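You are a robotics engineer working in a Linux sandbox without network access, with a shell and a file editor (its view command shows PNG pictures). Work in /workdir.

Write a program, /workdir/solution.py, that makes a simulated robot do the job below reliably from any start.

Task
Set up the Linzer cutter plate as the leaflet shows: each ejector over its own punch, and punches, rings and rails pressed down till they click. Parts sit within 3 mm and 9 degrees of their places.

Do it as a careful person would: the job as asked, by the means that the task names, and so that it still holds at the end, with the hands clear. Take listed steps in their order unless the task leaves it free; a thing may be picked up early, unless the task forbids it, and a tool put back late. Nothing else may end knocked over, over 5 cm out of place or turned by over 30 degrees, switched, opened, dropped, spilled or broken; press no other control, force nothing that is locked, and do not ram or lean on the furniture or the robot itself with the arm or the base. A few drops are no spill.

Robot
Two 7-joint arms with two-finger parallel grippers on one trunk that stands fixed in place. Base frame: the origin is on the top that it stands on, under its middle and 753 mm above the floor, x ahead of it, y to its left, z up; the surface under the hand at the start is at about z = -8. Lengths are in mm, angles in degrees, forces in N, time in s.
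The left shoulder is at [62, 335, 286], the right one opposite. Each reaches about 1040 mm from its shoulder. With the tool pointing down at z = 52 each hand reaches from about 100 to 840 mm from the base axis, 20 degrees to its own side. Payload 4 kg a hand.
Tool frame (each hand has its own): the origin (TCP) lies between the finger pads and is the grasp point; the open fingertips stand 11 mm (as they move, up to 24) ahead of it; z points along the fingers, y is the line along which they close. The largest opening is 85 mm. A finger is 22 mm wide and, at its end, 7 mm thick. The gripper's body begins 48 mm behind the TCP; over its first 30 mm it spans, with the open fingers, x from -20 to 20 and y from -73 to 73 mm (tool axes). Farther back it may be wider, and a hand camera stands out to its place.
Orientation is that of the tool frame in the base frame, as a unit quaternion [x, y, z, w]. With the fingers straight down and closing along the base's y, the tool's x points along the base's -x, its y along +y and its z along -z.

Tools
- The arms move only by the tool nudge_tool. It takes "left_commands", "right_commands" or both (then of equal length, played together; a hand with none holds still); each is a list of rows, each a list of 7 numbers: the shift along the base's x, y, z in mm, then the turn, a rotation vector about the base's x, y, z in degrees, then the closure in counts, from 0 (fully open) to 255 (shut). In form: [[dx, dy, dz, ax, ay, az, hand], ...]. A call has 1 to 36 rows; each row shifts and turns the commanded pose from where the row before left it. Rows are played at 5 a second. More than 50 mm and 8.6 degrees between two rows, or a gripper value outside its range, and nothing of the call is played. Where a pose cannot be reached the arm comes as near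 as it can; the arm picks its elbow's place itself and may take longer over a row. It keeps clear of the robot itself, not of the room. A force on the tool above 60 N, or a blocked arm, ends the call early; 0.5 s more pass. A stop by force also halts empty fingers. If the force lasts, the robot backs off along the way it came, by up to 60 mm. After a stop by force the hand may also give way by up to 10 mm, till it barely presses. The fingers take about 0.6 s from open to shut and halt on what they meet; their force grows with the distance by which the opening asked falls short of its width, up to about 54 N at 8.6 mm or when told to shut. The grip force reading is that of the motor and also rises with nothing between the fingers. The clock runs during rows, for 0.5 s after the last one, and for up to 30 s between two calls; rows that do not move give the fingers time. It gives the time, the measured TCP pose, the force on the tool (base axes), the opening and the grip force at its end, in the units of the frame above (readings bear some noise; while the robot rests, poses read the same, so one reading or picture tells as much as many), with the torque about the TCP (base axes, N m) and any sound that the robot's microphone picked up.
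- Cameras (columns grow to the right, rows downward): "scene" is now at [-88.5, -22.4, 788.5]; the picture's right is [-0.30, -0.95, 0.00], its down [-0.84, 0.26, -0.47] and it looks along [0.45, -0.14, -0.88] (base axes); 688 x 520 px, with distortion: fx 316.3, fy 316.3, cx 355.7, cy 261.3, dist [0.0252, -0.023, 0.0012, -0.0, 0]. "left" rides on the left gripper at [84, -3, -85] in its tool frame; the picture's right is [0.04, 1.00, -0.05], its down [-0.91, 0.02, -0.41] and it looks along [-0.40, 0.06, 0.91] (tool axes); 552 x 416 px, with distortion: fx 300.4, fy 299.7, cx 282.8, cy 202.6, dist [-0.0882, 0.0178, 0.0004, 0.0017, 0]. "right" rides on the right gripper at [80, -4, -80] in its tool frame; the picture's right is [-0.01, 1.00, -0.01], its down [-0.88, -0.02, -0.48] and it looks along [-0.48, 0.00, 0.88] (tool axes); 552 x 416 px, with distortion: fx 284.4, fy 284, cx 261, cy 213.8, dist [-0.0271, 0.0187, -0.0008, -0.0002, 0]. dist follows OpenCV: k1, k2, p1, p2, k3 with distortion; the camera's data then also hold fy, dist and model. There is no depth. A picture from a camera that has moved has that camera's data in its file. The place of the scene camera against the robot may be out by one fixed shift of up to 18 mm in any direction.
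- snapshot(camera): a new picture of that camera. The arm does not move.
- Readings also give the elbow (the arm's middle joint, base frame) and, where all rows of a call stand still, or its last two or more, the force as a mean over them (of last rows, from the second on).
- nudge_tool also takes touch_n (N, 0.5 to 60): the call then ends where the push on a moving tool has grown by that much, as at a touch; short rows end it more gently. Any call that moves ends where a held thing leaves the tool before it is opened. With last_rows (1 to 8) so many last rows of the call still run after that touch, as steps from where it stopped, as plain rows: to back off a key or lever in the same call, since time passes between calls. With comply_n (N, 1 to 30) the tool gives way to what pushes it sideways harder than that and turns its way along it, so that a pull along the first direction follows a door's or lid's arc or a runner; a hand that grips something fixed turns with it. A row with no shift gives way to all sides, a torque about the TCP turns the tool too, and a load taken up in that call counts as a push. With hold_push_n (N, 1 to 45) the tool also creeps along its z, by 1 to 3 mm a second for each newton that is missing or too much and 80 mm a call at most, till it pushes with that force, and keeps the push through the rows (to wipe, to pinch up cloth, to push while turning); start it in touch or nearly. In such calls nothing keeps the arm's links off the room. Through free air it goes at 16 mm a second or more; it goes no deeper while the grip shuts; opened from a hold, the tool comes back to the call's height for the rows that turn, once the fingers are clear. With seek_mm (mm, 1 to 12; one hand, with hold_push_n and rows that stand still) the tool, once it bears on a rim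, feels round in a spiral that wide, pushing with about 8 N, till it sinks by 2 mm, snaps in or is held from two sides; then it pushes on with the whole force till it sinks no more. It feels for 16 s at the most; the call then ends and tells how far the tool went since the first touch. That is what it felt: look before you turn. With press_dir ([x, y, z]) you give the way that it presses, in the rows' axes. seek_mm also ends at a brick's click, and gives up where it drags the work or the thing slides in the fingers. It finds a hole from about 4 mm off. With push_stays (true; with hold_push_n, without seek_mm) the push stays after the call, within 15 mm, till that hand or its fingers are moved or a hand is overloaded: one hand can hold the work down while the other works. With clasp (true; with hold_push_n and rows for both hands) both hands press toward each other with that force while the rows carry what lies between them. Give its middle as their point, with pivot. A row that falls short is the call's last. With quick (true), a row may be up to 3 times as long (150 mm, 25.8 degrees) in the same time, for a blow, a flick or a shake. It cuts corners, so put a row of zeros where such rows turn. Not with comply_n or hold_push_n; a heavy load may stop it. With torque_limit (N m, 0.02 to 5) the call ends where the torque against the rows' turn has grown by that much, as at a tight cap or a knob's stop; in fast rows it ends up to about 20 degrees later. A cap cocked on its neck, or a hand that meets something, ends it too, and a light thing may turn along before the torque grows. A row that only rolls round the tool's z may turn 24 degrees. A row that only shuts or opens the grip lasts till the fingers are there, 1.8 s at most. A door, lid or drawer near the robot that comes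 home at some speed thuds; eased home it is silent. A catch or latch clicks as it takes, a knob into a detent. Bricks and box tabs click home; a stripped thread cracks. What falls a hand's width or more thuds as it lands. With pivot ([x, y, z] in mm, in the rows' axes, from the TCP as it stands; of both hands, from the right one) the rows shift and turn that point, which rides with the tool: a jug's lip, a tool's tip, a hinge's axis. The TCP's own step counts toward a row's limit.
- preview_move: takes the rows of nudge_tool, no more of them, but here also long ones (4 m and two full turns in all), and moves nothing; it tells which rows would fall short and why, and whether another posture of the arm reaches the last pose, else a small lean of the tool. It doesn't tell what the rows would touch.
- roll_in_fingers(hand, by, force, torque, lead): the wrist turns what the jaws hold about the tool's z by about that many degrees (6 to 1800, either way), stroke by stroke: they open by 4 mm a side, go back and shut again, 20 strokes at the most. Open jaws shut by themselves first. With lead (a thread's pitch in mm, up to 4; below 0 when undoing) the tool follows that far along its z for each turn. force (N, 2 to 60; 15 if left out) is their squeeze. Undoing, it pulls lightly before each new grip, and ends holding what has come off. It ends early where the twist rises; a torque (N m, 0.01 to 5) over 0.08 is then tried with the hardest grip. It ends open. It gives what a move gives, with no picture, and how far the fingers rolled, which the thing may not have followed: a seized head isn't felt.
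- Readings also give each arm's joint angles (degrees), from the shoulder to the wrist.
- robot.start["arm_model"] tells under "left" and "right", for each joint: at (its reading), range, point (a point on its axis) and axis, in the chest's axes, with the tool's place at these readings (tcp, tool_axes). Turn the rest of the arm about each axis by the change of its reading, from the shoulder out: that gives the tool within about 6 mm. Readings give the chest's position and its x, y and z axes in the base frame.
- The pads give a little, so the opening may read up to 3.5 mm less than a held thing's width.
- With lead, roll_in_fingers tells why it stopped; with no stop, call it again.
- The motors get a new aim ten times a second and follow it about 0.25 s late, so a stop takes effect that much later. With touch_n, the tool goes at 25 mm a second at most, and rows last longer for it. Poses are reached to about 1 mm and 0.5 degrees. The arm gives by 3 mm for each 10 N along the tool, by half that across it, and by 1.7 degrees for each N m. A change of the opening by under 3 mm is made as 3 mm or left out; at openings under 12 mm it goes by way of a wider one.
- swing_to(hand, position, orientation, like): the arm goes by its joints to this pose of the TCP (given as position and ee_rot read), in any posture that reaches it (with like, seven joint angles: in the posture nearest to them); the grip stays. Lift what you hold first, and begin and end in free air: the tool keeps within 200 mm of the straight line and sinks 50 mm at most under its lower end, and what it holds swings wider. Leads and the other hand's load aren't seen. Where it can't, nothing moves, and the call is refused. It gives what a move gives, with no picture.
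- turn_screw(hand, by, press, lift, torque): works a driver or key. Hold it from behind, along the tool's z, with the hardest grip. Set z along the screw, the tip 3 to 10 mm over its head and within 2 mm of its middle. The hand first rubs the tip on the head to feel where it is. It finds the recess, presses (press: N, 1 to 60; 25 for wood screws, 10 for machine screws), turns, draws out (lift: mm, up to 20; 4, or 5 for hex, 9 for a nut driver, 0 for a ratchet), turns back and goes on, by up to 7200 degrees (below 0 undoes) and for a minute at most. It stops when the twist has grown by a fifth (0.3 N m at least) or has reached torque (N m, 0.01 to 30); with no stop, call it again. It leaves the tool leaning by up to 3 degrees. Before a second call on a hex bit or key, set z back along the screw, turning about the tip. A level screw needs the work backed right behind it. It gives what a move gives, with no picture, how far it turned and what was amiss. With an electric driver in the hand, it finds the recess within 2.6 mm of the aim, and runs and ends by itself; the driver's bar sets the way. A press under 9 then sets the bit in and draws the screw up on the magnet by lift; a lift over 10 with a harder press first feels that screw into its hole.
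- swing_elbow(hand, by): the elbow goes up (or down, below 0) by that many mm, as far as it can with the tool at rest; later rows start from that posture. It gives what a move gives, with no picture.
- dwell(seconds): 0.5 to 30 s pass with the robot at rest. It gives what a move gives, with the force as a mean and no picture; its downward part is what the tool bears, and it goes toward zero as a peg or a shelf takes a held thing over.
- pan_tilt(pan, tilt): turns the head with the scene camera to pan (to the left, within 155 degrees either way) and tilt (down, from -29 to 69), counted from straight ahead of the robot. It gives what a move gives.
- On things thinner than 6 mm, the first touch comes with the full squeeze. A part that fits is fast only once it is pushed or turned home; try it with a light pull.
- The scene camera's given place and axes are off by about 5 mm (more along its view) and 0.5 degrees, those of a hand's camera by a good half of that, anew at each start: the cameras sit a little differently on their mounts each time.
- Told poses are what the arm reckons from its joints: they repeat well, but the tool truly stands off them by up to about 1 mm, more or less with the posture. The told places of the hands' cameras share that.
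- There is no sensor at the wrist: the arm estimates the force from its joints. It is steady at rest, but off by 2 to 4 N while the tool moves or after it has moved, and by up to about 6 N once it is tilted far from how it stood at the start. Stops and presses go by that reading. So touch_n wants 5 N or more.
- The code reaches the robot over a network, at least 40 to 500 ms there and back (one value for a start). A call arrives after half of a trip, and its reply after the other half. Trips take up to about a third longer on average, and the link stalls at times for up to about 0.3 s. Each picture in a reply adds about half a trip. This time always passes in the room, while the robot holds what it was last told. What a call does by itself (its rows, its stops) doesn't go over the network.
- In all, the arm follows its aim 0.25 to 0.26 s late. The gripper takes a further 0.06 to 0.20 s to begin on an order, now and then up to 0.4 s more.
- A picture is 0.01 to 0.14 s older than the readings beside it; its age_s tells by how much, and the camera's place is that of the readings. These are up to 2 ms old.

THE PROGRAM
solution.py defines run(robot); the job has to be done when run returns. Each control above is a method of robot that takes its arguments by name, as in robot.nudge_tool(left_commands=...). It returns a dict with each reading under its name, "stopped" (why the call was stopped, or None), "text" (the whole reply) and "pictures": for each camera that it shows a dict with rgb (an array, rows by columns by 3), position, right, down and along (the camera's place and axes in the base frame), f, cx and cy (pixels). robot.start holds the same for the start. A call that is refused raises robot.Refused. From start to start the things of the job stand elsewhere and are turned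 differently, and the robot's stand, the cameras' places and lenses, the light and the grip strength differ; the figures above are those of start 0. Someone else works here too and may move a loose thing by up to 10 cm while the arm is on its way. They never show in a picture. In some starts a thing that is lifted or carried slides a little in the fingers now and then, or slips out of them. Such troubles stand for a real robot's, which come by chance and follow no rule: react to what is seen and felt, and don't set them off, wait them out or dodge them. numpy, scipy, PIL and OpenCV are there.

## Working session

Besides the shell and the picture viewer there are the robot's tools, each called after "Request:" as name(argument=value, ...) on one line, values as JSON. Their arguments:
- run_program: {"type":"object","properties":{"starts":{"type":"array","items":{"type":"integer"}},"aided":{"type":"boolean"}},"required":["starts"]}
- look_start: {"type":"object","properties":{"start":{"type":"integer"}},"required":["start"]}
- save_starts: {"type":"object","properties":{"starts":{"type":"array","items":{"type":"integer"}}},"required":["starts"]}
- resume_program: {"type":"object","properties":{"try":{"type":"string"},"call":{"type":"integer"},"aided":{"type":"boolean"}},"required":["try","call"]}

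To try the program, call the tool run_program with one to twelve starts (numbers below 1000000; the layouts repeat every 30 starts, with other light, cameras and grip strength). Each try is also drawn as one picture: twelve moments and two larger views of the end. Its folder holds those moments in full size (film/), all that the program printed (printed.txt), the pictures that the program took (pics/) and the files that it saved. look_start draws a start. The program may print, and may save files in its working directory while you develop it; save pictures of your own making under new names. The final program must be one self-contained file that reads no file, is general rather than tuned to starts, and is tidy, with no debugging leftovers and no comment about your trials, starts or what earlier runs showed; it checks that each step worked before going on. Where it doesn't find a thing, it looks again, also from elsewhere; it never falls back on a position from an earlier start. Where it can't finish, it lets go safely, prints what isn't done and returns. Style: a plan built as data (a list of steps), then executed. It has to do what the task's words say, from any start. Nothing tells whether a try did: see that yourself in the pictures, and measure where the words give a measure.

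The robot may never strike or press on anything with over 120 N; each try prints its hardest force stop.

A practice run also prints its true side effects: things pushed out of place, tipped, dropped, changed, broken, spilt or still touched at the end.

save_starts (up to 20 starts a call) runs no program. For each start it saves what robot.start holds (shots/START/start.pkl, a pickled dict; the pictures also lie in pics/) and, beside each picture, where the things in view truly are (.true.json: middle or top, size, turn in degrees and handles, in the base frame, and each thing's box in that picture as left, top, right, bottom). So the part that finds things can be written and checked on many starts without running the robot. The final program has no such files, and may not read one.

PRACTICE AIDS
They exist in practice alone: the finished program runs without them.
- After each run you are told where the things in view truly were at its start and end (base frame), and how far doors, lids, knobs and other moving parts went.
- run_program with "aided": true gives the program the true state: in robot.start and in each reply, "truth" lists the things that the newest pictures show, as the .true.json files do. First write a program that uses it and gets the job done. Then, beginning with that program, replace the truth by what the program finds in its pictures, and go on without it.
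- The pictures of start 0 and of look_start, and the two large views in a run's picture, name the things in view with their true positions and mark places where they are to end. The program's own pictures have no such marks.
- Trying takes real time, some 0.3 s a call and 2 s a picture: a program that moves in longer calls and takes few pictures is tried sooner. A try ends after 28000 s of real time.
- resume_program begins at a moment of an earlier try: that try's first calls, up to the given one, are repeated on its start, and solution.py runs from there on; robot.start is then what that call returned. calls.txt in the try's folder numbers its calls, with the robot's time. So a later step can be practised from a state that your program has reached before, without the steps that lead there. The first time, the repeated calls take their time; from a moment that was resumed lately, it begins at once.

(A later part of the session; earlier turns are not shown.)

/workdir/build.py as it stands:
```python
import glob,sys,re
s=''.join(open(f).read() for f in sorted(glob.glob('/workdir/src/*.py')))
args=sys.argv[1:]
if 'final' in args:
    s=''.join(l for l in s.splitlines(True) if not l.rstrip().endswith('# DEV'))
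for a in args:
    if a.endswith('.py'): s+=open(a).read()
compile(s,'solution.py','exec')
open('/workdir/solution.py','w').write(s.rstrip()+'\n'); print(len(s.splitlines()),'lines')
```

```bash
cd /workdir && cat src/k_fit.py
```

```text
# --------------------------------------------------------------------------- handling

CAUGHT = 3.4  # a part that stops higher than this above its seat has caught on a rim


class Fitter(Planner):
    """Takes the parts and fits them to the plate."""

    def approach(self, part, seat, shunned):
        """Looks closely at the part and brings an open hand to stand off it. Gives the grip."""
        try:
            grip = self.choose_grip(part, seat, shunned=shunned)
            arm, bearing = grip.arm, heading(grip.tool[:3, 0])
        except Trouble:
            arm, bearing = self.nearest_arm(part.middle), 0.0
        _LOG["tag"] = "inspect"  # DEV
        views = self.inspect(arm, part, bearing + 50 * part.mishaps)
        if not views:
            raise Lost(f"the {part.name} is not where it was")
        grip = self.choose_grip(part, seat, arm, shunned)
        hold = inverse(grip.tool) @ part.pose
        self.travel(grip.arm, grip.tool @ pose(-STANDOFF * Z))
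        _LOG["tag"] = "standoff"  # DEV
        view = grip.arm.look().without(self.things([part, *self.boards]), [self.plate])
        if grip.arm is arm:
            at = fit(part.shape, [*views, view], part.pose, (2, 2, 2, 3, 3, 4), (3, 2, 1.5))
        else:
            at = fit(part.shape, [view], part.pose, (2, 2, 0.5, 0.5, 0.5, 1), (6, 4, 2, 1.5))
        match = Match(part.shape, [view], at)
        log("standoff", round(match.share, 2), round(match.length), match.middle - part.middle, match.middle)  # DEV
        keep(what="standoff", name=part.name, pose=at, count=1)  # DEV
        if match.share < 0.33 or norm(match.middle - part.middle) > 4:
            raise Lost(f"the {part.name} has moved")
        part.pose = at
        return grip._replace(tool=at @ inverse(hold))

    def take(self, part, grip):
        arm = grip.arm
        arm.set_gap(grip.opening)
        arm.settle(grip.tool @ pose(-30 * Z), 0.6)
        arm.move(arm.aim @ pose(30 * Z), stride=5, touch_n=12)
        if arm.miss(grip.tool)[0] > 3.5:
            raise Trouble(f"the fingers met something on their way to the {part.name}")
        self.close_on(arm, part, grip.width)
        arm.shift(32 * Z, stride=8)

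    def close_on(self, arm, part, width):
        arm.set_gap(0)
        log("closed", part.name, arm.gap, "expected", round(width, 1), "F", arm.reading("force"), arm.reading("finger_force"))  # DEV
        if not 0.5 * min(width, 24) < arm.gap < width + 4:
            raise Trouble(f"the fingers did not close on the {part.name}")
        hold = inverse(arm.tool) @ part.pose
        sides = apply(hold, part.shape.corners)[:, 1]
        arm.held, arm.hold = part, shifted(hold, -Y * (sides.min() + sides.max()) / 2)

    def check_hold(self, arm):
        """Measures how the part sits between the fingers. Gives the picture, with the part ruled out."""
        _LOG["tag"] = "hold"  # DEV
        part, view = arm.held, arm.look()

        def match(start, spreads, reaches):
            def place(values):
                return view.tool @ varied(part.shape, start, values)
            return Match(part.shape, [view], place(adjust(lambda v: [(part.shape, view, place(v))], spreads, reaches)))

        best = match(arm.hold, (0.6, 0.4, 0.4, 1, 2, 2), (5, 3, 2, 1.5))
        pad = Z * (fingertip(arm.gap) - PAD_DEPTH)
        slid = [shifted(turned(arm.hold, turn(Y * tip), pad), [x, 0, z])
                for x, z, tip in grid((-4, 0, 4), (0, 4, 8), (-16, -8, 0, 8, 16))]
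        if part.kind == "punch":
            slid += [arm.hold @ pose(rotation=turn(Z * roll)) for roll in range(-60, 61, 12)]
        other = strongest(match(start, (2, 0.6, 2, 2, 6, 5), (6, 4, 2, 1.5)) for start in slid)
        for m in best, other: log("hold", part.name, round(m.share, 2), round(m.evidence), apply(inverse(view.tool), m.middle) - apply(arm.hold, part.shape.middle), turn_vector((inverse(view.tool) @ m.pose)[:3, :3] @ arm.hold[:3, :3].T), "gap", arm.gap)  # DEV
        if other.share > best.share + 0.08:
            best = other
        keep(what="hold", name=part.name, pose=best.pose, prior=arm.hold, count=1)  # DEV
        arm.hold = inverse(view.tool) @ best.pose
        return view.without([best])

    def let_go(self, arm, spare, back):
        if arm.held:
            arm.unload()
        arm.set_gap(min(85.0, arm.gap + spare + 1))
        arm.move(arm.aim @ pose(-back * Z), stride=10)

    def put_down(self, arm, goal):
        part = arm.held
        self.travel(arm, shifted(goal, 36 * Z) @ inverse(arm.hold))
        self.check_hold(arm)
        at = turned(arm.load.pose, turn_onto(arm.load.pose[:3, 2], goal[:3, 2]), arm.load.middle)
        level, lowest = (apply(p, part.shape.corners)[:, 2].min() for p in (goal, at))
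        tool = shifted(at, Z * (level - lowest)) @ inverse(arm.hold)
        arm.move(shifted(tool, 33 * Z), stride=10)
        if not arm.shift(-27 * Z, stride=5, touch_n=9):
            arm.shift(-6.7 * Z, stride=2, touch_n=7)
        if arm.tool[2, 3] > tool[2, 3] + 7:
            self.clutter.append(Thing("something", part.shape, goal))
            raise Trouble(f"something lies where the {part.name} was to go")
        self.let_go(arm, 12, 40)
        arm.set_gap(85)

    def hand_over(self, giver):
        """Passes a rail that is held by its top and underside to the other hand, which takes it by its sides."""
        taker, rail = self.other(giver), giver.held
        station = inverse(giver.hold)[0, 3]
        station = 0.0 if abs(station) > 62 else station - 68 * np.sign(station)
        best = np.inf, None, None
        for x, y, swing, end, top, sign in grid((330, 400), (0, -120, 120), (0, -30, 30), *[(1, -1)] * 3):
            frame = turn(Z * swing)
            ahead = frame @ unit([0, -giver.outward, -1])
            along = frame @ X * end
            giving = pose(rotation=np.transpose([along, np.cross(ahead, along), ahead]))
            giving = shifted(giving, [x, y, self.floor + 110] - apply(giving @ giver.hold, rail.shape.middle))
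            grip = pose(rail.shape.middle + station * X, np.transpose([-sign * top * X, sign * Y, -top * Z]))
            grip = grip @ pose(Z * (GRIP_INSET["rail"] - rail.shape.middle[2] - fingertip(18) + PAD_DEPTH))
            taking = giving @ giver.hold @ grip
            if taking[2, 2] < 0 and min(self.hand_clearance(giver, giving),
                                        self.hand_clearance(taker, taking @ pose(-STANDOFF * Z))) > 25:
                cost = sum(self.best_posture(arm, tool, arm.posture)[1] for arm, tool in ((giver, giving), (taker, taking)))
                best = min(best, (cost + abs(y - rail.middle[1]) / 300, giving, grip), key=lambda entry: entry[0])
        cost, giving, grip = best
        if giving is None:
            raise Trouble("the hands have no place to meet")
        log("handover", round(cost, 1), giving[:3, 3])  # DEV
        self.travel(giver, giving)
        self.check_hold(giver)
        rail.pose = giver.load.pose
        taker.set_gap(50)
        self.travel(taker, rail.pose @ grip @ pose(-130 * Z), alone=False)
        taker.move(rail.pose @ grip @ pose(-30 * Z), stride=20)
        taker.move(rail.pose @ grip, stride=5, touch_n=12)
        if taker.miss(rail.pose @ grip)[0] > 3.5:
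            raise Trouble("the second hand did not get to the rail")
        self.close_on(taker, rail, 18 * self.scale)
        if taker.hold[2, 2] > 0:
            taker.hold = taker.hold @ rail.flip
        self.let_go(giver, 22, 110)

    def line_up(self, arm, seat):
        """Brings the held part right over its seat. Gives the tool's pose with the part home."""
        part = arm.held
        lookout = shifted(seat, [0, -seat[1, 3], self.scale * TALL + (26 if part.kind == "rail" else 10)])
        for _ in range(2):
            self.travel(arm, self.plate.pose @ lookout @ inverse(arm.hold))
            if self.check_plate([self.check_hold(arm)]):
                break
            self.find_plate_again(arm)
        home = self.plate.pose @ seat @ inverse(arm.hold)
        above = shifted(home, Z * (lookout - seat)[2, 3])
        if max(arm.miss(above)) > 5:
            self.travel(arm, above)
        arm.settle(shifted(home, Z * (part.entry + 3)))
        return home

    def insert(self, arm, seat):
        """Lowers the held part into its seat, a pose on the plate. Tells whether it went in."""
        part, home = arm.held, self.line_up(arm, seat)
        arm.clicked = False
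        def state(what): log(what, "off", arm.tool[:3, 3] - home[:3, 3], turn_vector(arm.tool[:3, :3] @ home[:3, :3].T), "F", arm.reading("force"), "gap", arm.gap, "click", arm.clicked)  # DEV
        state("above")  # DEV
        arm.shift(-Z * (part.entry + 3), stride=2, touch_n=7)
        state("lowered")  # DEV
        if arm.tool[2, 3] > home[2, 3] + CAUGHT:
            arm.seek()
            state("sought")  # DEV
        if arm.tool[2, 3] > home[2, 3] + CAUGHT and not arm.clicked:
            arm.shift(Z * (part.entry + 6), stride=4)
            return False
        return True

    def check_placed(self, arm, part, seat):
        """Looks whether the part that was just let go stands in its seat."""
        arm.set_gap(85)
        _LOG["tag"] = "verify"  # DEV
        views = [arm.look()]
        for swing in (100, -100, None):
            self.check_plate(views)
            clear = [view.without(self.things([part, self.plate, *self.boards])) for view in views]
            at = fit(part.shape, clear, shifted(self.plate.pose @ seat, Z), (1, 1, 1, 1, 1, 3), (4, 3, 2, 1.5))
            error, share = inverse(self.plate.pose @ seat) @ at, Match(part.shape, clear, at).share
            log("seated?", part.name, round(share, 2), error[:3, 3], turn_vector(error[:3, :3]), "click", arm.clicked, self.hollowness(part, views, at) if part.kind == "punch" else "")  # DEV
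            keep(what="verify", name=part.name, pose=at, count=1)  # DEV
            if share > 0.5 and norm(error[:2, 3]) < 2.5 and error[2, 3] < CAUGHT and norm(turn_vector(error[:3, :3])) < 8:
                part.pose = self.plate.pose @ seat
                return
            if swing:
                views.append(self.watch(arm, part.middle, 210, heading(views[0].tool[:3, 0]) + swing, 30))
        raise Lost(f"the {part.name} does not stand in its seat")

    def press_on(self, arm, part, station=0.0):
        """Presses on the part's top with the fingertips. Tells whether it clicked."""
        gap = 46.6 * self.scale - 7.5 if part.kind == "ring" else 0.0
        tool = self.pressing_pose(arm, part, apply(part.pose, [station * self.scale, 0, part.shape.height]), gap)
        arm.clicked = False
        arm.set_gap(gap)
        self.travel(arm, shifted(tool, 16 * Z))
        arm.shift(-17 * Z, stride=3, touch_n=7)
        log("touched", arm.tool[:3, 3] - tool[:3, 3], arm.reading("force"))  # DEV
        if arm.tool[2, 3] < tool[2, 3] + CAUGHT + 1.5:
            arm.press()
        arm.shift(Z * (tool[2, 3] + 22 - arm.aim[2, 3]), stride=6)
        return arm.clicked

    def press_home(self, arm, part):
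        stations = (0, -PIN_X, PIN_X, 0) if part.kind == "rail" else (0, 0)
        if not any(self.press_on(arm, part, station) for station in stations):
            raise Slack(f"the {part.name} does not click there")

    def press_again(self):
        """After the sound of something coming out of its seat, presses once more on all that has clicked."""
        for arm in self.arms:
            if arm.popped:
                arm.popped = False
                for part in self.parts:
                    if part.seated and part.kind != "ejector":
                        self.press_on(arm, part)

    def advance(self, part, seat, shunned):
        """Takes the part once, and brings it a stage nearer to its seat."""
        grip = self.approach(part, seat, shunned)
        arm, goal = grip.arm, grip.goal
        shunned.append(grip.tool)
        self.take(part, grip)
        if grip.purpose == "hand over":
            self.hand_over(arm)
            arm = self.other(arm)
            goal = self.best_goal(arm, part, arm.hold, arm.gap + 10, self.seats(part, seat), arm.posture)[1]
        if grip.purpose not in ("seat", "hand over"):
            self.put_down(arm, goal)
            part.moves += 1
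        elif goal is not None:
            seat = min((seat @ symmetry for symmetry in part.symmetries), key=lambda s: norm((self.plate.pose @ s - goal)[:3, 0]))
            if not any(self.insert(arm, seat) for _ in range(3)):
                raise Trouble(f"the {part.name} does not go in")
            self.let_go(arm, 8, 45)
            self.check_placed(arm, part, seat)
            if part.kind != "ejector" and not arm.clicked:
                self.press_home(arm, part)
            part.seated = True
            self.press_again()
        shunned.clear()

    def free_hands(self):
        """Puts down what is still held, and takes the hands back and opens them."""
        for arm in sorted(self.arms, key=lambda hand: hand.held is not None):
            if arm.held and not self.other(arm).held:
                arm.shift(Z * max(5.0, self.floor + 90 - arm.aim[2, 3]), stride=8)
                self.put_down(arm, self.resting_place(arm))
            elif arm.closure:
                self.let_go(arm, 10, 60)
                arm.set_gap(85)

    def easiest(self, name, seat):
        """Of the loose parts of this name, the one that is easiest to take."""
        def cost(part):
            try:
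                return np.inf if part.pose is None else self.choose_grip(part, seat).cost + 10 * part.mishaps
            except Trouble:
                return 1000.0

        loose = [part for part in self.parts if part.name == name and not part.seated]
        return min(loose, key=cost) if len(loose) > 1 else loose[0]

    def fit_part(self, name, seats):
        """Fits a part of this name into the first of the seats that is free and takes it. Tells whether it did."""
        fitted = [inverse(self.plate.pose) @ part.pose for part in self.parts if part.name == name and part.seated]
        seats = [seat for seat in seats if all(norm((seat - taken)[:3, 3]) > 10 for taken in fitted)]
        part, shunned, lost = self.easiest(name, seats[0]), [], False
        for _ in range(14):
            try:
                self.free_hands()
                if lost or part.pose is None:
                    self.search_again(part, None if part.pose is None else part.middle)
                    lost = False
                self.advance(part, seats[0], shunned)
            except (Trouble, self.robot.Refused) as trouble:
                log("TROUBLE", trouble)  # DEV
                print(f"Trying again: {trouble}.")
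                part.mishaps += 1
                lost |= isinstance(trouble, Lost)
                if isinstance(trouble, Slack):
                    seats.append(seats.pop(0))
            if part.seated:
                return True
        return False

    def withdraw(self):
        """Leaves both hands empty and clear of the work."""
        for arm in self.arms:
            try:
                self.free_hands()
                self.park(arm)
            except (Trouble, self.robot.Refused):
                if arm.held:
                    arm.unload()
                    arm.shift(Z * (self.floor - arm.aim[2, 3]), stride=5, touch_n=8)
                self.let_go(arm, 10, 60)
```

```bash
cd /workdir && python3 build.py && cat cfg.json && cat sim.py
```

```text
1900 lines
{}
"""Offline kinematic rehearsal: truth-based layout, no pictures, no contact."""
exec(open('/workdir/dev.py').read())
import io,contextlib
VERB=os.environ.get('V')
LOGS=[]
def log(*a):
    LOGS.append(' '.join(map(str,a)))
    if VERB: print(' '.join(LOGS[-1].split())[:420]); a[0]=='TROUBLE' and print('    at',[(f.name,f.lineno) for f in __import__('traceback').extract_tb(a[1].__traceback__)])
class Refused(Exception): pass
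class Fake:
    Refused=Refused
    def __init__(s,k):
        s.start=pickle.load(open(f'/workdir/shots/{k}/start.pkl','rb')); s.lk={h:Linkage(s.start['arm_model'][h],np.array(s.start['chest position'])) for h in ('left','right')}
        s.q={h:np.array(s.start[h+'_joint angles']) for h in s.lk}; s.gap={h:85. for h in s.lk}; s.aim={h:s.tool(h) for h in s.lk}; s.start.update(s.reply()); s.width=0; s.rows=0; s.swings=0; s.high=[]; s.minapart=999
    def tool(s,h): return pose(*(v[0] for v in s.lk[h].forward(s.q[h][None])[:2]))
    def reply(s,text='',stopped=None):
        r=dict(text=text,stopped=stopped,clock=0)
        for h in s.lk:
            t=s.tool(h); r.update({h+'_position':t[:3,3],h+'_ee_rot':Rotation.from_matrix(t[:3,:3]).as_quat(),h+'_joint angles':s.q[h],h+'_finger_gap':s.gap[h],h+'_force':np.zeros(3),h+'_finger_force':0})
        return r
    def apart(s,h,qs):
        o='left' if h=='right' else 'right'; return s.lk[h].apart(qs,s.lk[o].spine(s.q[o][None],True)[0]).min()
    def run_rows(s,h,rows):
        aim,q,short=s.aim[h],s.q[h],False
        for r in rows:
            aim=pose(aim[:3,3]+r[:3],turn(r[3:6])@aim[:3,:3]); n=s.lk[h].follow(q[None],aim,5)
            if len(n) and s.apart(h,n)>(118 if s.w.other(s.w.arms[h=='right']).held is None else 60): q=n[0]
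            else: short=True
        return aim,q,short
    def nudge_tool(s,left_commands=None,right_commands=None,**k):
        h,rows=('left',left_commands) if left_commands else ('right',right_commands)
        s.aim[h],s.q[h],short=s.run_rows(h,rows); c=rows[-1][6]; s.rows+=len(rows)
        if short: log('SHORT',h,s.aim[h][:3,3],s.q[h].round())
        if c<255 or s.gap[h]!=getattr(s,'w'+h,-1): s.gap[h]=s.width if c==255 else float(np.interp(-c,[-252,-220,-190,-160,-130,-100,0],[0,11.2,21.6,31.7,41.6,52.1,85])); setattr(s,'w'+h,s.gap[h] if c==255 else -1)
        return s.reply()
    def preview_move(s,left_commands=None,right_commands=None):
        h,rows=('left',left_commands) if left_commands else ('right',right_commands)
        return s.reply('fall short' if s.run_rows(h,rows)[2] else '')
    def swing_to(s,hand,position,orientation,like):
        g=qpose(position,orientation); n=s.lk[hand].follow(np.array([like]),g)
        if not len(n) or s.apart(hand,np.linspace(s.q[hand],n[0],8))<118: raise Refused('no way')
        s.q[hand],s.aim[hand]=n[0],g; s.swings+=1; return s.reply()
class NoView:
    def __init__(s,tool): s.tool=tool
    def without(s,*a): return s
Arm.look=lambda s: NoView(s.tool)
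def fit(shape,views,start,*a): return start
class Match(Thing):
    def __init__(s,shape,views,at): super().__init__('m',shape,at); s.share=s.merit=s.length=s.evidence=0.9
def _press(s):
    start=s.tool; s.move(s.linkage.pressing(s.posture,start,50),stride=8); log('deflect',s.side,round(s.miss(start)[0])); s.move(start); s.clicked=s.robot.w.clicks()
Arm.press=_press
class Sim(Fitter):
    def clicks(s): return s.cur.kind!='ring' or norm(apply(inverse(s.plate.pose),s.cur.middle)[0:1]/s.scale-s.cur.native)<10
    def press_home(s,arm,part): s.cur=part; s.robot.width=0; super().press_home(arm,part)
    def close_on(s,arm,part,width): s.robot.width=width; super().close_on(arm,part,width)
    def check_hold(s,arm): return NoView(arm.tool)
    def check_plate(s,v): return True
    def hollowness(s,*a): return 0
    def tell_ends(s,*a): pass
    def best_match(s,part,views,spot,reach,step,hint): m=Match(part.shape,views,hint); m.merit=float(part.pose is hint); return m
    def calibrate(s,*a): pass
    def route(s,arm,goal,posture):
        path,sweep=super().route(arm,goal,posture)
        if arm.held: P=np.array(path)[:,:3,3]; s.robot.high.append((round(P[:,2].max()),round(norm(np.diff(P,axis=0)).sum()),len(P)))
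        return path,sweep
    def setup(s,k,rng):
        T=truth(k); N={t['name']:t for t in T}; p=N['cutter plate']; s.scale=p['size'][0]/240 if p['size'][0]>200 else p['size'][1]/240; s.floor=p['foot_top_z'][0]
        s.plate=Thing('plate',plate_shape(s.scale,list(FIGURES)),pose([*p['centre'][:2],s.floor-BEVEL],turn(Z*p['yaw']))); s.pockets=list(FIGURES)
        l=N['cutter plate leaflet']; s.leaflet=Thing('leaflet',slab(470,350,6),pose([l['centre'][0]+8,l['centre'][1],s.floor+141],turn(Z*l['yaw'])@turn(54*X)))
        s.look_round()
        s.boards=[Thing('board',slab(*t['size']),pose([*t['centre'][:2],s.floor],turn(Z*t['yaw']))) for t in T if 'board' in t['name']]
        s.clutter=[Thing("unsurveyed table", slab(400, 500, 90, 100), pose([335, s.plate.middle[1] - 770, s.floor]))]
        for t in T:
            a,kind=t['name'].split()[0],t['name'].split()[-1]
            if kind not in ('punch','ejector','ring','rail'): continue
            part=Part(kind,a if a in FIGURES else '',s.scale); h=np.diff(t['foot_top_z'])[0]; R=turn(Z*rng.uniform(0,360))
            if kind=='rail': R=turn(Z*t['yaw'])@turn(X*(90 if 45<t['tilt']<135 else 0))
            elif kind=='punch' and 55<t['tilt']<125:
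                hull=part.shape.outline[ConvexHull(part.shape.outline).vertices]; L=norm(np.roll(hull,-1,0)-hull); n=side_normals(hull)[rng.choice(len(L),p=L**2/(L**2).sum())]
                R=R@turn_onto(np.r_[n,0],-Z)
            elif t['tilt']>125 and kind=='punch': R=R@turn(180*X)
            elif 5<t['tilt']<175:
                b=min(s.boards,key=lambda b:norm(b.middle-t['centre'])); loc=apply(inverse(b.pose),t['centre'])[:2]; i=abs(loc).argmax()
                R=turn(np.cross(Z,b.pose[:3,i])*np.sign(loc[i])*min(t['tilt'],180-t['tilt']))@R
            at=pose(t['centre'],R)@pose(-part.shape.middle); part.pose=shifted(at,Z*(t['foot_top_z'][0]-apply(at,part.shape.corners)[:,2].min())) if kind!='rail' else at; s.parts.append(part)
        for part,x in zip([p for p in s.parts if p.kind=='ring'],rng.permutation([-PITCH,0,PITCH])): part.native=x
def rehearse(k,seed=0):
    LOGS.clear(); t=time.time(); r=Fake(k%40); w=r.w=Sim(r); w.setup(k%40,np.random.default_rng(k)); done=0
    with contextlib.redirect_stdout(sys.stdout if VERB else io.StringIO()):
        for step in make_plan(w.pockets,w.scale):
            log('=====',step.part)
            if any(p.name==step.part and not p.seated for p in w.parts) and not w.fit_part(step.part,step.seats): break
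            done+=1
        w.withdraw()
    from collections import Counter
    H=np.array(r.high or [[0,0,0]])
    print(k,'done',done,f'{time.time()-t:.0f}s rows',r.rows,'swings',r.swings,'detours',LOGS.count('detour'),'short',sum(l.startswith('SHORT') for l in LOGS),'carries',len(H),'high',np.sort(H[:,0])[-3:],'rows',H[:,2].sum(),'defl',max([0]+[int(l.split()[2]) for l in LOGS if l.startswith('deflect')]),dict(Counter(l[12:] for l in LOGS if l.startswith('TROUBLE') and 'click' not in l)),flush=True)
    return w
if __name__=='__main__':
    for k in sys.argv[1:]: w=rehearse(int(k))
```

Request:
run_program(starts=[61,68])

```text
start 61: the program ran to its end; ended at 1388 s after 725 calls; force stops 1, the hardest at 60 N; side effects: none; picture: runs/018_start61/film.png
truly, at the start (base frame, mm): star ejector middle [386.0, 337.0, 20.0], turned 65.0 degrees; heart ejector middle [240.0, 388.0, 20.0], turned -94.0 degrees; diamond ejector middle [411.0, 280.0, 20.0], turned 77.0 degrees; star punch middle [254.0, 280.0, 27.0], turned -130.0 degrees; fluted ring middle [315.0, -217.0, 27.0], turned -133.0 degrees; heart punch middle [465.0, 191.0, 24.0], turned -92.0 degrees; fluted ring middle [202.0, -233.0, 22.0], turned 21.0 degrees; diamond punch middle [230.0, 200.0, 23.0], turned 171.0 degrees; fluted ring middle [182.0, -133.0, 14.0], turned 29.0 degrees; roller rail middle [415.0, -274.0, 21.0], turned -104.0 degrees; roller rail middle [277.0, -352.0, 21.0], turned 74.0 degrees; ring board middle [354.0, -293.0, 6.0], turned -90.0 degrees; cutter plate leaflet middle [600.0, -20.0, 136.0], turned -90.0 degrees; cutter plate middle [357.0, -18.0, 14.0], turned -90.0 degrees; punch board middle [359.0, 257.0, 6.0], turned -90.0 degrees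; green towel middle [297.0, -601.0, 26.0], its own corners [[333.0, -561.0, 4.0], [192.0, -643.0, 27.0], [317.0, -544.0, 2.0], [443.0, -579.0, 5.0]], 16% lying open
truly, at the end (base frame, mm): star ejector middle [358.0, 56.0, 27.0], turned -18.0 degrees; heart ejector middle [357.0, -18.0, 27.0], turned -92.0 degrees; diamond ejector middle [357.0, -93.0, 27.0], turned 91.0 degrees; star punch middle [358.0, 56.0, 29.0], turned -163.0 degrees; fluted ring middle [358.0, 57.0, 29.0], turned 180.0 degrees; heart punch middle [357.0, -18.0, 29.0], turned -90.0 degrees; fluted ring middle [357.0, -18.0, 29.0], turned 59.0 degrees; diamond punch middle [357.0, -93.0, 29.0], turned -91.0 degrees; fluted ring middle [357.0, -93.0, 29.0], turned 30.0 degrees; roller rail middle [416.0, -18.0, 29.0], turned -90.0 degrees; roller rail middle [277.0, -352.0, 21.0], turned 74.0 degrees; green towel middle [297.0, -601.0, 26.0], its own corners [[333.0, -561.0, 4.0], [192.0, -643.0, 27.0], [317.0, -544.0, 2.0], [443.0, -579.0, 5.0]], 16% lying open; punch board middle [363.0, 262.0, 6.0], turned -90.0 degrees
Trying again: the heart punch is not where it was.
Trying again: the heart punch slipped out.
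Trying again: the diamond ejector slipped out.
Trying again: the ring does not click there.
Trying again: the left hand has no clear way.
Trying again: the left hand has no clear way.
Trying again: the left hand has no clear way.
Trying again: the left hand has no clear way.
Trying again: the left hand has no clear way.
Trying again: the left hand has no clear way.
Trying again: the left hand has no clear way.
Trying again: the left hand has no clear way.
Trying again: the left hand has no clear way.
Trying again: the left hand has no clear way.
Trying again: the left hand has no clear way.
Trying again: the left hand has no clear way.
Trying again: the left hand has no clear way.
Trying again: the left hand has no clear way.
NOT DONE rail
done 10

start 68: the program ran to its end; ended at 993 s after 667 calls; force stops 1, the hardest at 67 N; side effects: none; picture: runs/018_start68/film.png
truly, at the start (base frame, mm): star ejector middle [250.0, 150.0, 7.0], turned 59.0 degrees; heart ejector middle [270.0, 1.0, 20.0], turned -75.0 degrees; diamond ejector middle [328.0, -35.0, 20.0], turned 44.0 degrees; star punch middle [184.0, 46.0, 14.0], turned 73.0 degrees; fluted ring middle [252.0, -525.0, 27.0], turned -132.0 degrees; heart punch middle [235.0, -253.0, 11.0], turned -88.0 degrees; fluted ring middle [203.0, -503.0, 27.0], turned -74.0 degrees; diamond punch middle [405.0, -98.0, 23.0], turned -71.0 degrees; roller rail middle [350.0, -581.0, 27.0], turned 102.0 degrees; roller rail middle [454.0, -647.0, 21.0], turned 65.0 degrees; ring board middle [321.0, -575.0, 6.0], turned -86.0 degrees; cutter plate leaflet middle [590.0, -307.0, 122.0], turned -88.0 degrees; punch board middle [340.0, -10.0, 6.0], turned -91.0 degrees; cutter plate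 middle [333.0, -285.0, 13.0], turned -91.0 degrees
truly, at the end (base frame, mm): star ejector middle [336.0, -212.0, 26.0], turned -21.0 degrees; heart ejector middle [334.0, -285.0, 26.0], turned -91.0 degrees; diamond ejector middle [332.0, -357.0, 26.0], turned 88.0 degrees; star punch middle [335.0, -211.0, 28.0], turned -20.0 degrees; fluted ring middle [332.0, -357.0, 28.0], turned 118.0 degrees; heart punch middle [333.0, -284.0, 28.0], turned -92.0 degrees; fluted ring middle [333.0, -284.0, 28.0], turned -61.0 degrees; diamond punch middle [332.0, -357.0, 28.0], turned -93.0 degrees; fluted ring middle [335.0, -212.0, 28.0], turned -31.0 degrees; roller rail middle [277.0, -283.0, 28.0], turned -91.0 degrees; roller rail middle [390.0, -286.0, 28.0], turned 89.0 degrees; ring board middle [321.0, -575.0, 6.0], turned -86.0 degrees; green towel middle [265.0, -868.0, 26.0], its own corners [[302.0, -827.0, 3.0], [160.0, -908.0, 27.0], [286.0, -810.0, 1.0], [412.0, -848.0, 5.0]], 16% lying open; punch board middle [339.0, -9.0, 6.0], turned -91.0 degrees
Trying again: the ring does not click there.
done 11
```

```bash
cd /workdir && grep -n -E "=====|  press|touched|TROUBLE|stopped|pop|blocked" runs/018_start68/log.txt | cut -c1-190 | sed 's/  */ /g' | head -120
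```

```text
32:[126 v14] ===== star punch in its pocket call 48
49:[182 v18] reply right nudge_tool 4 {'touch_n': 7} 134.9 [336.5, -212.0, 50.2] F [-0.2, -2.0, 0.5] gap 24.0 ['stopped in row 4 (right hand): the force on the tool changed by as much as w
54:[191 v19] reply right nudge_tool 6 {'touch_n': 7} 144.6 [334.9, -212.1, 66.9] F [1.0, -0.9, 0.2] gap 0.0 ['stopped in row 6 (right hand): the force on the tool changed by as much as was
55:[191 v19] touched [-0.23 0.82 1.65] [ 1. -0.9 0.2]
57:[193 v19] press 14 14 F [ 1.1 -0.4 9.3] drift [-0.5 -0.4 -1.3] 0.0 True
58:[195 v19] ===== heart punch in its pocket call 85
113:[343 v32] touched [-0.1 -0.09 1.62] [0.4 1.1 3. ]
114:[344 v32] press 14 11 F [ 2.2 -0.9 8.2] drift [-0.3 0.4 -0.1] 0.0 False
116:[346 v32] press 23 26 F [ 1.8 0.6 22.9] drift [ 0.4 0.4 -1.3] 0.0 True
117:[349 v32] ===== diamond punch in its pocket call 185
156:[440 v41] reply right nudge_tool 6 {'touch_n': 7} 420.0 [331.5, -358.2, 67.0] F [0.7, -0.1, 0.3] gap 0.0 ['stopped in row 6 (right hand): the force on the tool changed by as much as wa
157:[440 v41] touched [ 0.13 -0.52 2.01] [ 0.7 -0.1 0.3]
158:[442 v41] press 14 14 F [-0.1 -0.9 12.7] drift [ 0. 0.2 -0.2] 0.0 False
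159:[443 v41] press 23 24 F [ 0.3 -1.4 21.7] drift [-0.3 0.3 -0.4] 0.0 False
161:[445 v41] press 31 33 F [ 1.6 0.4 29.9] drift [ 0.2 0.2 -1.4] 0.0 True
162:[447 v41] ===== star ejector over its punch call 259
181:[492 v46] ===== heart ejector over its punch call 291
201:[534 v51] ===== diamond ejector over its punch call 321
221:[584 v56] ===== ring round an ejector call 347
245:[635 v61] touched [0.63 0.51 0.85] [ 0. -0.4 3.9]
246:[637 v61] press 14 10 F [ 0.5 -0.3 7.2] drift [-0.1 0. 0. ] 38.9 False
247:[642 v61] press 23 26 F [ 0.1 0. 22.3] drift [-1. -0.5 -0.1] 36.7 False
248:[644 v61] press 31 35 F [-1.6 -0.1 32.5] drift [-0.6 -0.5 -0.2] 37.5 False
249:[646 v61] press 38 40 F [-1. 0.3 37.3] drift [-0.6 -0.5 -0.3] 37.5 False
250:[648 v61] press 44 47 F [-1.2 -1. 43.2] drift [-0.9 -0.4 -0.4] 38.1 False
251:[654 v61] reply right nudge_tool 1 {} 620.2 [341.4, -214.4, 61.4] F [-0.7, -1.1, 7.6] gap 38.1 ['heard: pop, snap', 'stopped in row 1 (right hand): the held thing left the tool; the co
252:[660 v61] press 49 53 F [12.8 -5.7 40.2] drift [ 7. -2.5 -5.8] 41.6 True
253:[663 v61] reply right nudge_tool 3 {} 624.0 [339.4, -213.9, 62.3] F [-0.1, -0.9, 2.1] gap 37.5 ['stopped in row 3 (right hand): the held thing left the tool; the commanded pose is now 
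255:[671 v61] reply right nudge_tool 6 {'touch_n': 7} 631.1 [335.7, -212.9, 66.8] F [-0.2, -1.0, -0.3] gap 0.0 ['stopped in row 6 (right hand): the force on the tool changed by as much as 
256:[671 v61] touched [ 0.43 -0.09 2.03] [-0.2 -1. -0.3]
258:[674 v61] press 14 14 F [-0.3 1.8 9.8] drift [-0.4 0.2 -1.1] 0.0 True
260:[681 v61] reply right nudge_tool 6 {'touch_n': 7} 639.0 [333.9, -285.1, 65.8] F [-0.2, -1.1, -0.2] gap 0.0 ['stopped in row 6 (right hand): the force on the tool changed by as much as 
261:[681 v61] touched [0.37 0.33 1.02] [-0.2 -1.1 -0.2]
262:[683 v61] press 14 14 F [ 2.1 1.9 12.4] drift [-0.1 -0.1 -0.1] 0.0 False
263:[685 v61] press 23 25 F [ 1.8 2.3 23.8] drift [-0.2 -0.2 -0.1] 0.0 False
264:[687 v61] press 31 32 F [ 3.2 0.1 30.2] drift [ 0. -0.1 -0.1] 0.0 False
265:[689 v61] press 38 40 F [ 3. 0.8 37. ] drift [-0.2 -0.1 -0.2] 0.0 False
266:[691 v61] press 44 47 F [ 2.6 2.4 45.5] drift [-0.2 -0.2 -0.2] 0.0 False
267:[692 v61] press 49 50 F [ 3.4 1.3 48. ] drift [-0.3 -0.2 -0.2] 0.0 False
268:[694 v61] press 50 52 F [ 3.1 1.2 51.1] drift [-0.3 -0.2 -0.2] 0.0 False
270:[702 v61] reply right nudge_tool 6 {'touch_n': 7} 652.8 [332.6, -357.9, 65.8] F [0.9, 0.8, -0.4] gap 0.0 ['stopped in row 6 (right hand): the force on the tool changed by as much as wa
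271:[702 v61] touched [0.82 0.15 1.02] [ 0.9 0.8 -0.4]
272:[704 v61] press 14 14 F [ 2. 1.3 12.9] drift [-0.2 0. -0.1] 0.0 False
273:[706 v61] press 23 24 F [ 1.9 2.7 24.2] drift [-0.3 0. -0.2] 0.0 False
274:[708 v61] press 31 31 F [ 2.3 2. 29.8] drift [-0.3 0. -0.2] 0.0 False
275:[710 v61] press 38 40 F [ 2.4 1.8 38.4] drift [-0.3 0. -0.2] 0.0 False
276:[712 v61] press 44 45 F [ 4.1 2.3 42.7] drift [-0.3 0.1 -0.2] 0.0 False
277:[714 v61] press 49 51 F [ 3.9 1.2 51.7] drift [-0.4 0.1 -0.3] 0.0 False
278:[715 v61] press 50 50 F [ 3.2 2. 49.1] drift [-0.3 0.1 -0.3] 0.0 False
281:[723 v61] touched [0.23 0.21 0.95] [-0.5 -1.4 3.5]
282:[725 v61] press 14 10 F [ 0. -0.8 9.4] drift [-0.1 0. -0.1] 38.1 False
283:[727 v61] press 23 24 F [ 0.3 1.9 22.3] drift [ 0.3 -0.2 -0.4] 38.9 False
284:[731 v61] press 31 33 F [ 1. 1.4 30.3] drift [ 0. 0. -0.2] 38.1 False
285:[732 v61] press 38 40 F [ 1.6 1.4 37.5] drift [-0.1 0. -0.3] 38.1 False
286:[734 v61] press 44 47 F [ 1.1 3.1 42.9] drift [-0.1 -0.1 -0.3] 38.1 False
287:[736 v61] reply right nudge_tool 1 {} 672.9 [334.1, -213.1, 64.8] F [-1.1, 0.3, -0.2] gap 36.7 ['stopped in row 1 (right hand): the force on the tool passed its limit at 67 N (the read
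288:[736 v61] press 49 53 F [-1.1 0.3 -0.2] drift [-1.4 -0.5 0.4] 36.7 False
289:[740 v61] ===== ring round an ejector call 440
312:[794 v66] touched [0.07 0.3 0.24] [0.1 1. 4.7]
313:[798 v66] press 14 9 F [ 0.1 -0.8 13.3] drift [-0.8 -0.9 0.4] 36.5 False
314:[802 v66] press 23 19 F [-0.8 -1.8 20.7] drift [-0.8 -0.9 0.3] 36.7 False
315:[805 v66] press 31 29 F [ 0.4 -3.4 30.4] drift [-0.7 -0.9 0.1] 37.3 False
316:[807 v66] press 38 37 F [ 0.4 -4.6 38.4] drift [-0.9 -1. 0. ] 37.5 False
317:[810 v66] press 44 43 F [ 0.3 -1.7 43.9] drift [-0.7 -0.9 -0.1] 38.1 False
318:[812 v66] press 49 48 F [ 0.4 -3.3 49.2] drift [-0.5 -0.9 0. ] 38.3 False
319:[814 v66] press 50 48 F [ 0.5 -3.1 49.2] drift [-0.5 -0.8 0. ] 38.3 False
322:[824 v66] touched [0.37 0.7 0.74] [ 0.2 -1.1 1.9]
323:[828 v66] press 14 12 F [-1. -2.9 10.9] drift [-0.8 -0.8 -0.2] 36.7 False
324:[831 v66] press 23 24 F [-1.4 -4. 22. ] drift [-0.7 -0.6 -0.3] 36.7 False
325:[833 v66] press 31 33 F [-1.4 -3.1 30.2] drift [-0.7 -0.7 -0.5] 37.3 False
326:[836 v66] press 38 41 F [-0.7 -2.1 39. ] drift [-0.5 -0.4 -0.6] 37.5 False
327:[838 v66] press 44 46 F [-0.4 -3.4 44.1] drift [-0.7 -0.5 -0.7] 38.1 False
328:[841 v66] press 49 51 F [-0.5 -5.1 43.6] drift [-1.4 -1.1 -2.1] 40.8 False
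329:[844 v66] press 50 57 F [-1.3 -6.3 49.5] drift [-1.7 -1.2 -2.1] 40.5 False
330:[848 v66] reply right nudge_tool 3 {} 747.2 [333.5, -283.3, 64.9] F [-0.2, 1.1, -1.6] gap 38.1 ['stopped in row 3 (right hand): the held thing left the tool; the commanded pose is now 
331:[850 v66] TROUBLE the ring does not click there
346:[897 v70] reply right nudge_tool 12 {'touch_n': 7} 787.8 [332.2, -359.0, 53.2] F [-0.3, -0.7, -0.5] gap 47.5 ['stopped in row 12 (right hand): the force on the tool changed by as much 
351:[906 v71] reply right nudge_tool 6 {'touch_n': 7} 796.9 [330.7, -357.9, 65.7] F [0.4, -0.3, 0.2] gap 38.3 ['stopped in row 6 (right hand): the force on the tool changed by as much as w
352:[906 v71] touched [-0.61 -0.25 1.73] [ 0.4 -0.3 0.2]
353:[909 v71] press 14 14 F [ 1.8 0.5 13.8] drift [ 0.2 -0.1 -0.3] 38.9 False
354:[911 v71] press 23 23 F [ 1.1 -1.5 21.3] drift [ 0. -0.1 -0.5] 38.9 False
356:[915 v71] press 31 33 F [-2.3 -9.2 18.3] drift [-2.9 -2.8 -5.4] 40.5 True
357:[918 v71] reply right nudge_tool 2 {} 801.3 [327.8, -360.6, 62.0] F [-0.6, -0.6, 1.4] gap 38.1 ['stopped in row 2 (right hand): the held thing left the tool; the commanded pose is now 
358:[921 v71] ===== ring round an ejector call 539
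373:[962 v75] reply right nudge_tool 12 {'touch_n': 7} 842.2 [334.3, -289.3, 49.8] F [0.4, -0.1, -1.2] gap 47.5 ['stopped in row 12 (right hand): the force on the tool changed by as much a
378:[973 v76] reply right nudge_tool 6 {'touch_n': 7} 852.2 [333.5, -284.0, 65.7] F [1.0, -0.8, 0.0] gap 38.9 ['stopped in row 6 (right hand): the force on the tool changed by as much as w
379:[973 v76] touched [0.52 0.21 1.79] [ 1. -0.8 0. ]
380:[975 v76] press 14 14 F [ 1.3 0.4 13.1] drift [-0.3 -0.3 -0.3] 39.2 False
382:[979 v76] press 23 24 F [ 1.4 0.7 20.8] drift [-0.7 0.2 -1.2] 36.7 True
383:[981 v76] reply right nudge_tool 2 {} 855.8 [332.5, -284.1, 65.9] F [-0.9, 0.4, -0.1] gap 39.2 ['stopped in row 2 (right hand): the held thing left the tool; the commanded pose is now 
384:[983 v76] ===== rail on a pair of pins call 580
416:[1074 v82] touched [-0.02 -0.44 2.01] [1.2 2.2 6.6]
418:[1077 v82] press 14 7 F [2.2 0.3 8.7] drift [-0.4 0.6 -1. ] 0.0 True
419:[1080 v82] ===== rail on a pair of pins call 632
```

```bash
cd /workdir && grep -E "=====|  press.*True|press 50|touched|TROUBLE|limit at|pop|blocked" runs/018_start61/log.txt | cut -c1-420 | sed 's/  */ /g' | head -48; grep -n "ring" src/c_parts.py
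```

```text
[150 v14] ===== star punch in its pocket call 53
[222 v19] touched [ 0.38 -0.03 1.59] [0.2 1.6 1. ]
[228 v19] press 31 32 F [ 0.2 2.2 29.6] drift [-0.1 0. -1.2] 0.0 True
[232 v19] ===== heart punch in its pocket call 92
[259 v21] TROUBLE the heart punch is not where it was
[361 v31] TROUBLE the heart punch slipped out
[497 v43] touched [ 0.28 -0.16 1.49] [-0.5 1.8 1.1]
[500 v43] press 23 22 F [ 1.1 2. 20.2] drift [-0.1 -0.5 -1.3] 0.0 True
[503 v43] ===== diamond punch in its pocket call 240
[597 v52] touched [-0.13 0.56 0.98] [0.4 0.7 1.3]
[601 v52] press 23 23 F [ 0.5 2.4 19.8] drift [-0.3 -0.1 -1.2] 0.0 True
[604 v52] ===== star ejector over its punch call 302
[655 v57] ===== heart ejector over its punch call 334
[711 v62] ===== diamond ejector over its punch call 366
[740 v65] TROUBLE the diamond ejector slipped out
[819 v73] ===== ring round an ejector call 429
[950 v78] touched [ 0.12 -0.02 1.35] [-0.6 -0.9 5.7]
[968 v78] press 38 40 F [ 1. -3. 35.2] drift [ 0.2 0.8 -1.5] 40.4 True
[973 v78] ===== ring round an ejector call 473
[1026 v83] touched [ 0.94 -0.07 0.43] [ 0. -2.6 2.3]
[1053 v83] reply left nudge_tool 1 {} 991.4 [357.9, -17.8, 65.6] F [0.6, -1.3, -2.5] gap 40.0 ['stopped in row 1 (left hand): the force on the tool passed its limit at 60 N (the readings are from after the ']
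[1062 v83] touched [ 0.34 -0.37 0.33] [ 1.2 -2.6 -0.2]
[1092 v83] press 50 52 F [ 1.2 -2.7 49.7] drift [ 0. 0.1 -0.4] 39.3 False
[1104 v83] TROUBLE the ring does not click there
[1228 v88] touched [-0.03 0.06 1.72] [-0.5 0.3 5.6]
[1239 v88] press 31 30 F [ 1. 3.9 27.4] drift [-0.3 -0.1 -1.2] 40.0 True
[1243 v88] ===== ring round an ejector call 570
[1316 v93] touched [-0.42 -0.17 1.77] [ 1. -0.8 -0.3]
[1335 v93] press 44 48 F [ 1.4 -1.6 42.3] drift [-0.3 0.4 -1.6] 40.4 True
[1341 v93] ===== rail on a pair of pins call 617
[1452 v99] touched [-0.1 -0.36 1.84] [ 0. -0.7 4. ]
[1461 v99] press 23 24 F [ 0.5 -1.4 22. ] drift [-0.5 0.2 -1.2] 0.0 True
[1466 v99] ===== rail on a pair of pins call 675
[1479 v100] blocked left [ 273. -333. 126.] [ 266. -367. 126.] [ 75. 68. 22. 23. -22. 92. -50.] [ 70. 72. -31. 17. -150. -90. -17.] ('limbs', False, 22, 'margin', 14, [40, 40, 40, 40, 40, 40, 21, 14, 24, 40]) ('limbs', False, 22, 'margin', 14, [40, 40, 40, 40, 40, 40, 17, 12, 23, 40])
[1483 v100] blocked left [390. 120. 231.] [ 266. -367. 126.] [ 54. 17. 29. 103. -9. 62. -6.] [ 70. 72. -31. 17. -150. -90. -17.] ('limbs', False, 22, 'margin', 14, [40, 40, 40, 40, 40, 40, 40, 40, 40, 40, 40]) ('limbs', False, 22, 'margin', 14, [40, 40, 40, 40, 40, 40, 40, 40, 40, 40, 40, 40])
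[1487 v100] blocked left [390. 120. 231.] [ 266. -367. 126.] [ 77. 24. 63. 104. -23. 66. -126.] [ 70. 72. -31. 17. -150. -90. -17.] ('limbs', False, 22, 'margin', 14, [40, 40, 40, 40, 40, 40, 40, 40, 40, 40]) ('limbs', False, 22, 'margin', 14, [40, 40, 40, 40, 40, 40, 40, 40, 40, 40, 40])
[1487 v100] TROUBLE the left hand has no clear way
[1487 v100] blocked left [390. 120. 231.] [ 266. -367. 126.] [ 77. 24. 63. 104. -23. 66. -126.] [ 70. 72. -31. 17. -150. -90. -17.] ('limbs', False, 22, 'margin', 14, [40, 40, 40, 40, 40, 40, 40, 40, 40, 40]) ('limbs', False, 22, 'margin', 14, [40, 40, 40, 40, 40, 40, 40, 40, 40, 40, 40])
[1489 v100] blocked left [390. 120. 231.] [ 266. -367. 126.] [ 77. 24. 63. 104. -23. 66. -126.] [ 70. 72. -31. 17. -150. -90. -17.] ('limbs', False, 22, 'margin', 14, [40, 40, 40, 40, 40, 40, 40, 40, 40, 40]) ('limbs', False, 22, 'margin', 14, [40, 40, 40, 40, 40, 40, 40, 40, 40, 40, 40])
[1491 v100] blocked left [389. 120. 231.] [ 266. -367. 126.] [ 78. 24. 63. 104. -23. 66. -126.] [ 70. 72. -31. 17. -150. -90. -17.] ('limbs', False, 22, 'margin', 14, [40, 40, 40, 40, 40, 40, 40, 40, 40, 40]) ('limbs', False, 22, 'margin', 14, [40, 40, 40, 40, 40, 40, 40, 40, 40, 40, 40])
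[1491 v100] TROUBLE the left hand has no clear way
[1492 v100] blocked left [389. 120. 231.] [ 266. -367. 126.] [ 78. 24. 63. 104. -23. 66. -126.] [ 70. 72. -31. 17. -150. -90. -17.] ('limbs', False, 22, 'margin', 14, [40, 40, 40, 40, 40, 40, 40, 40, 40, 40]) ('limbs', False, 22, 'margin', 14, [40, 40, 40, 40, 40, 40, 40, 40, 40, 40, 40])
[1494 v100] blocked left [391. 120. 230.] [ 266. -367. 126.] [ 78. 24. 63. 104. -23. 66. -126.] [ 70. 72. -31. 17. -150. -90. -17.] ('limbs', False, 22, 'margin', 14, [40, 40, 40, 40, 40, 40, 40, 40, 40, 40]) ('limbs', False, 22, 'margin', 14, [40, 40, 40, 40, 40, 40, 40, 40, 40, 40, 40])
[1495 v100] blocked left [390. 120. 231.] [ 266. -367. 126.] [ 78. 24. 63. 104. -23. 66. -126.] [ 70. 72. -31. 17. -150. -90. -17.] ('limbs', False, 22, 'margin', 14, [40, 40, 40, 40, 40, 40, 40, 40, 40, 40]) ('limbs', False, 22, 'margin', 14, [40, 40, 40, 40, 40, 40, 40, 40, 40, 40, 40])
[1495 v100] TROUBLE the left hand has no clear way
[1496 v100] blocked left [390. 120. 231.] [ 266. -367. 126.] [ 78. 24. 63. 104. -23. 66. -126.] [ 70. 72. -31. 17. -150. -90. -17.] ('limbs', False, 22, 'margin', 14, [40, 40, 40, 40, 40, 40, 40, 40, 40, 40]) ('limbs', False, 22, 'margin', 14, [40, 40, 40, 40, 40, 40, 40, 40, 40, 40, 40])
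[1498 v100] blocked left [390. 120. 231.] [ 266. -367. 126.] [ 78. 23. 63. 104. -23. 66. -126.] [ 70. 72. -31. 17. -150. -90. -17.] ('limbs', False, 22, 'margin', 14, [40, 40, 40, 40, 40, 40, 40, 40, 40, 40]) ('limbs', False, 22, 'margin', 14, [40, 40, 40, 40, 40, 40, 40, 40, 40, 40, 40])
[1499 v100] blocked left [391. 121. 230.] [ 266. -367. 126.] [ 78. 24. 63. 104. -23. 66. -126.] [ 70. 72. -31. 17. -150. -90. -17.] ('limbs', False, 22, 'margin', 14, [40, 40, 40, 40, 40, 40, 40, 40, 40, 40]) ('limbs', False, 22, 'margin', 14, [40, 40, 40, 40, 40, 40, 40, 40, 40, 40, 40])
11:KIT = [(kind, name) for kind in ("punch", "ejector") for name in FIGURES] + [("ring", "")] * 3 + [("rail", "")] * 2
49:    ring = scaled([(flutes(23.55, corners), 0, TALL, False, False),
51:    below_bevel = (ring.wall == 0) & (ring.points[:, 2] < ring.height - 1)
52:    ring.points[below_bevel, :2] *= 1.045
53:    ring.outline, ring.corners = ring.outline * 1.045, ring.corners * [1.045, 1.045, 1]
54:    ring.extents[:, :-2] *= 1.045
55:    return ring
134:        self.entry = scale * {"punch": BOSS, "ejector": TALL - BOSS, "ring": BOSS + 15, "rail": 14}[kind]
135:        self.fold = FIGURES[figure_name][2] if figure_name else {"ring": 12, "rail": 2}[kind]
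```

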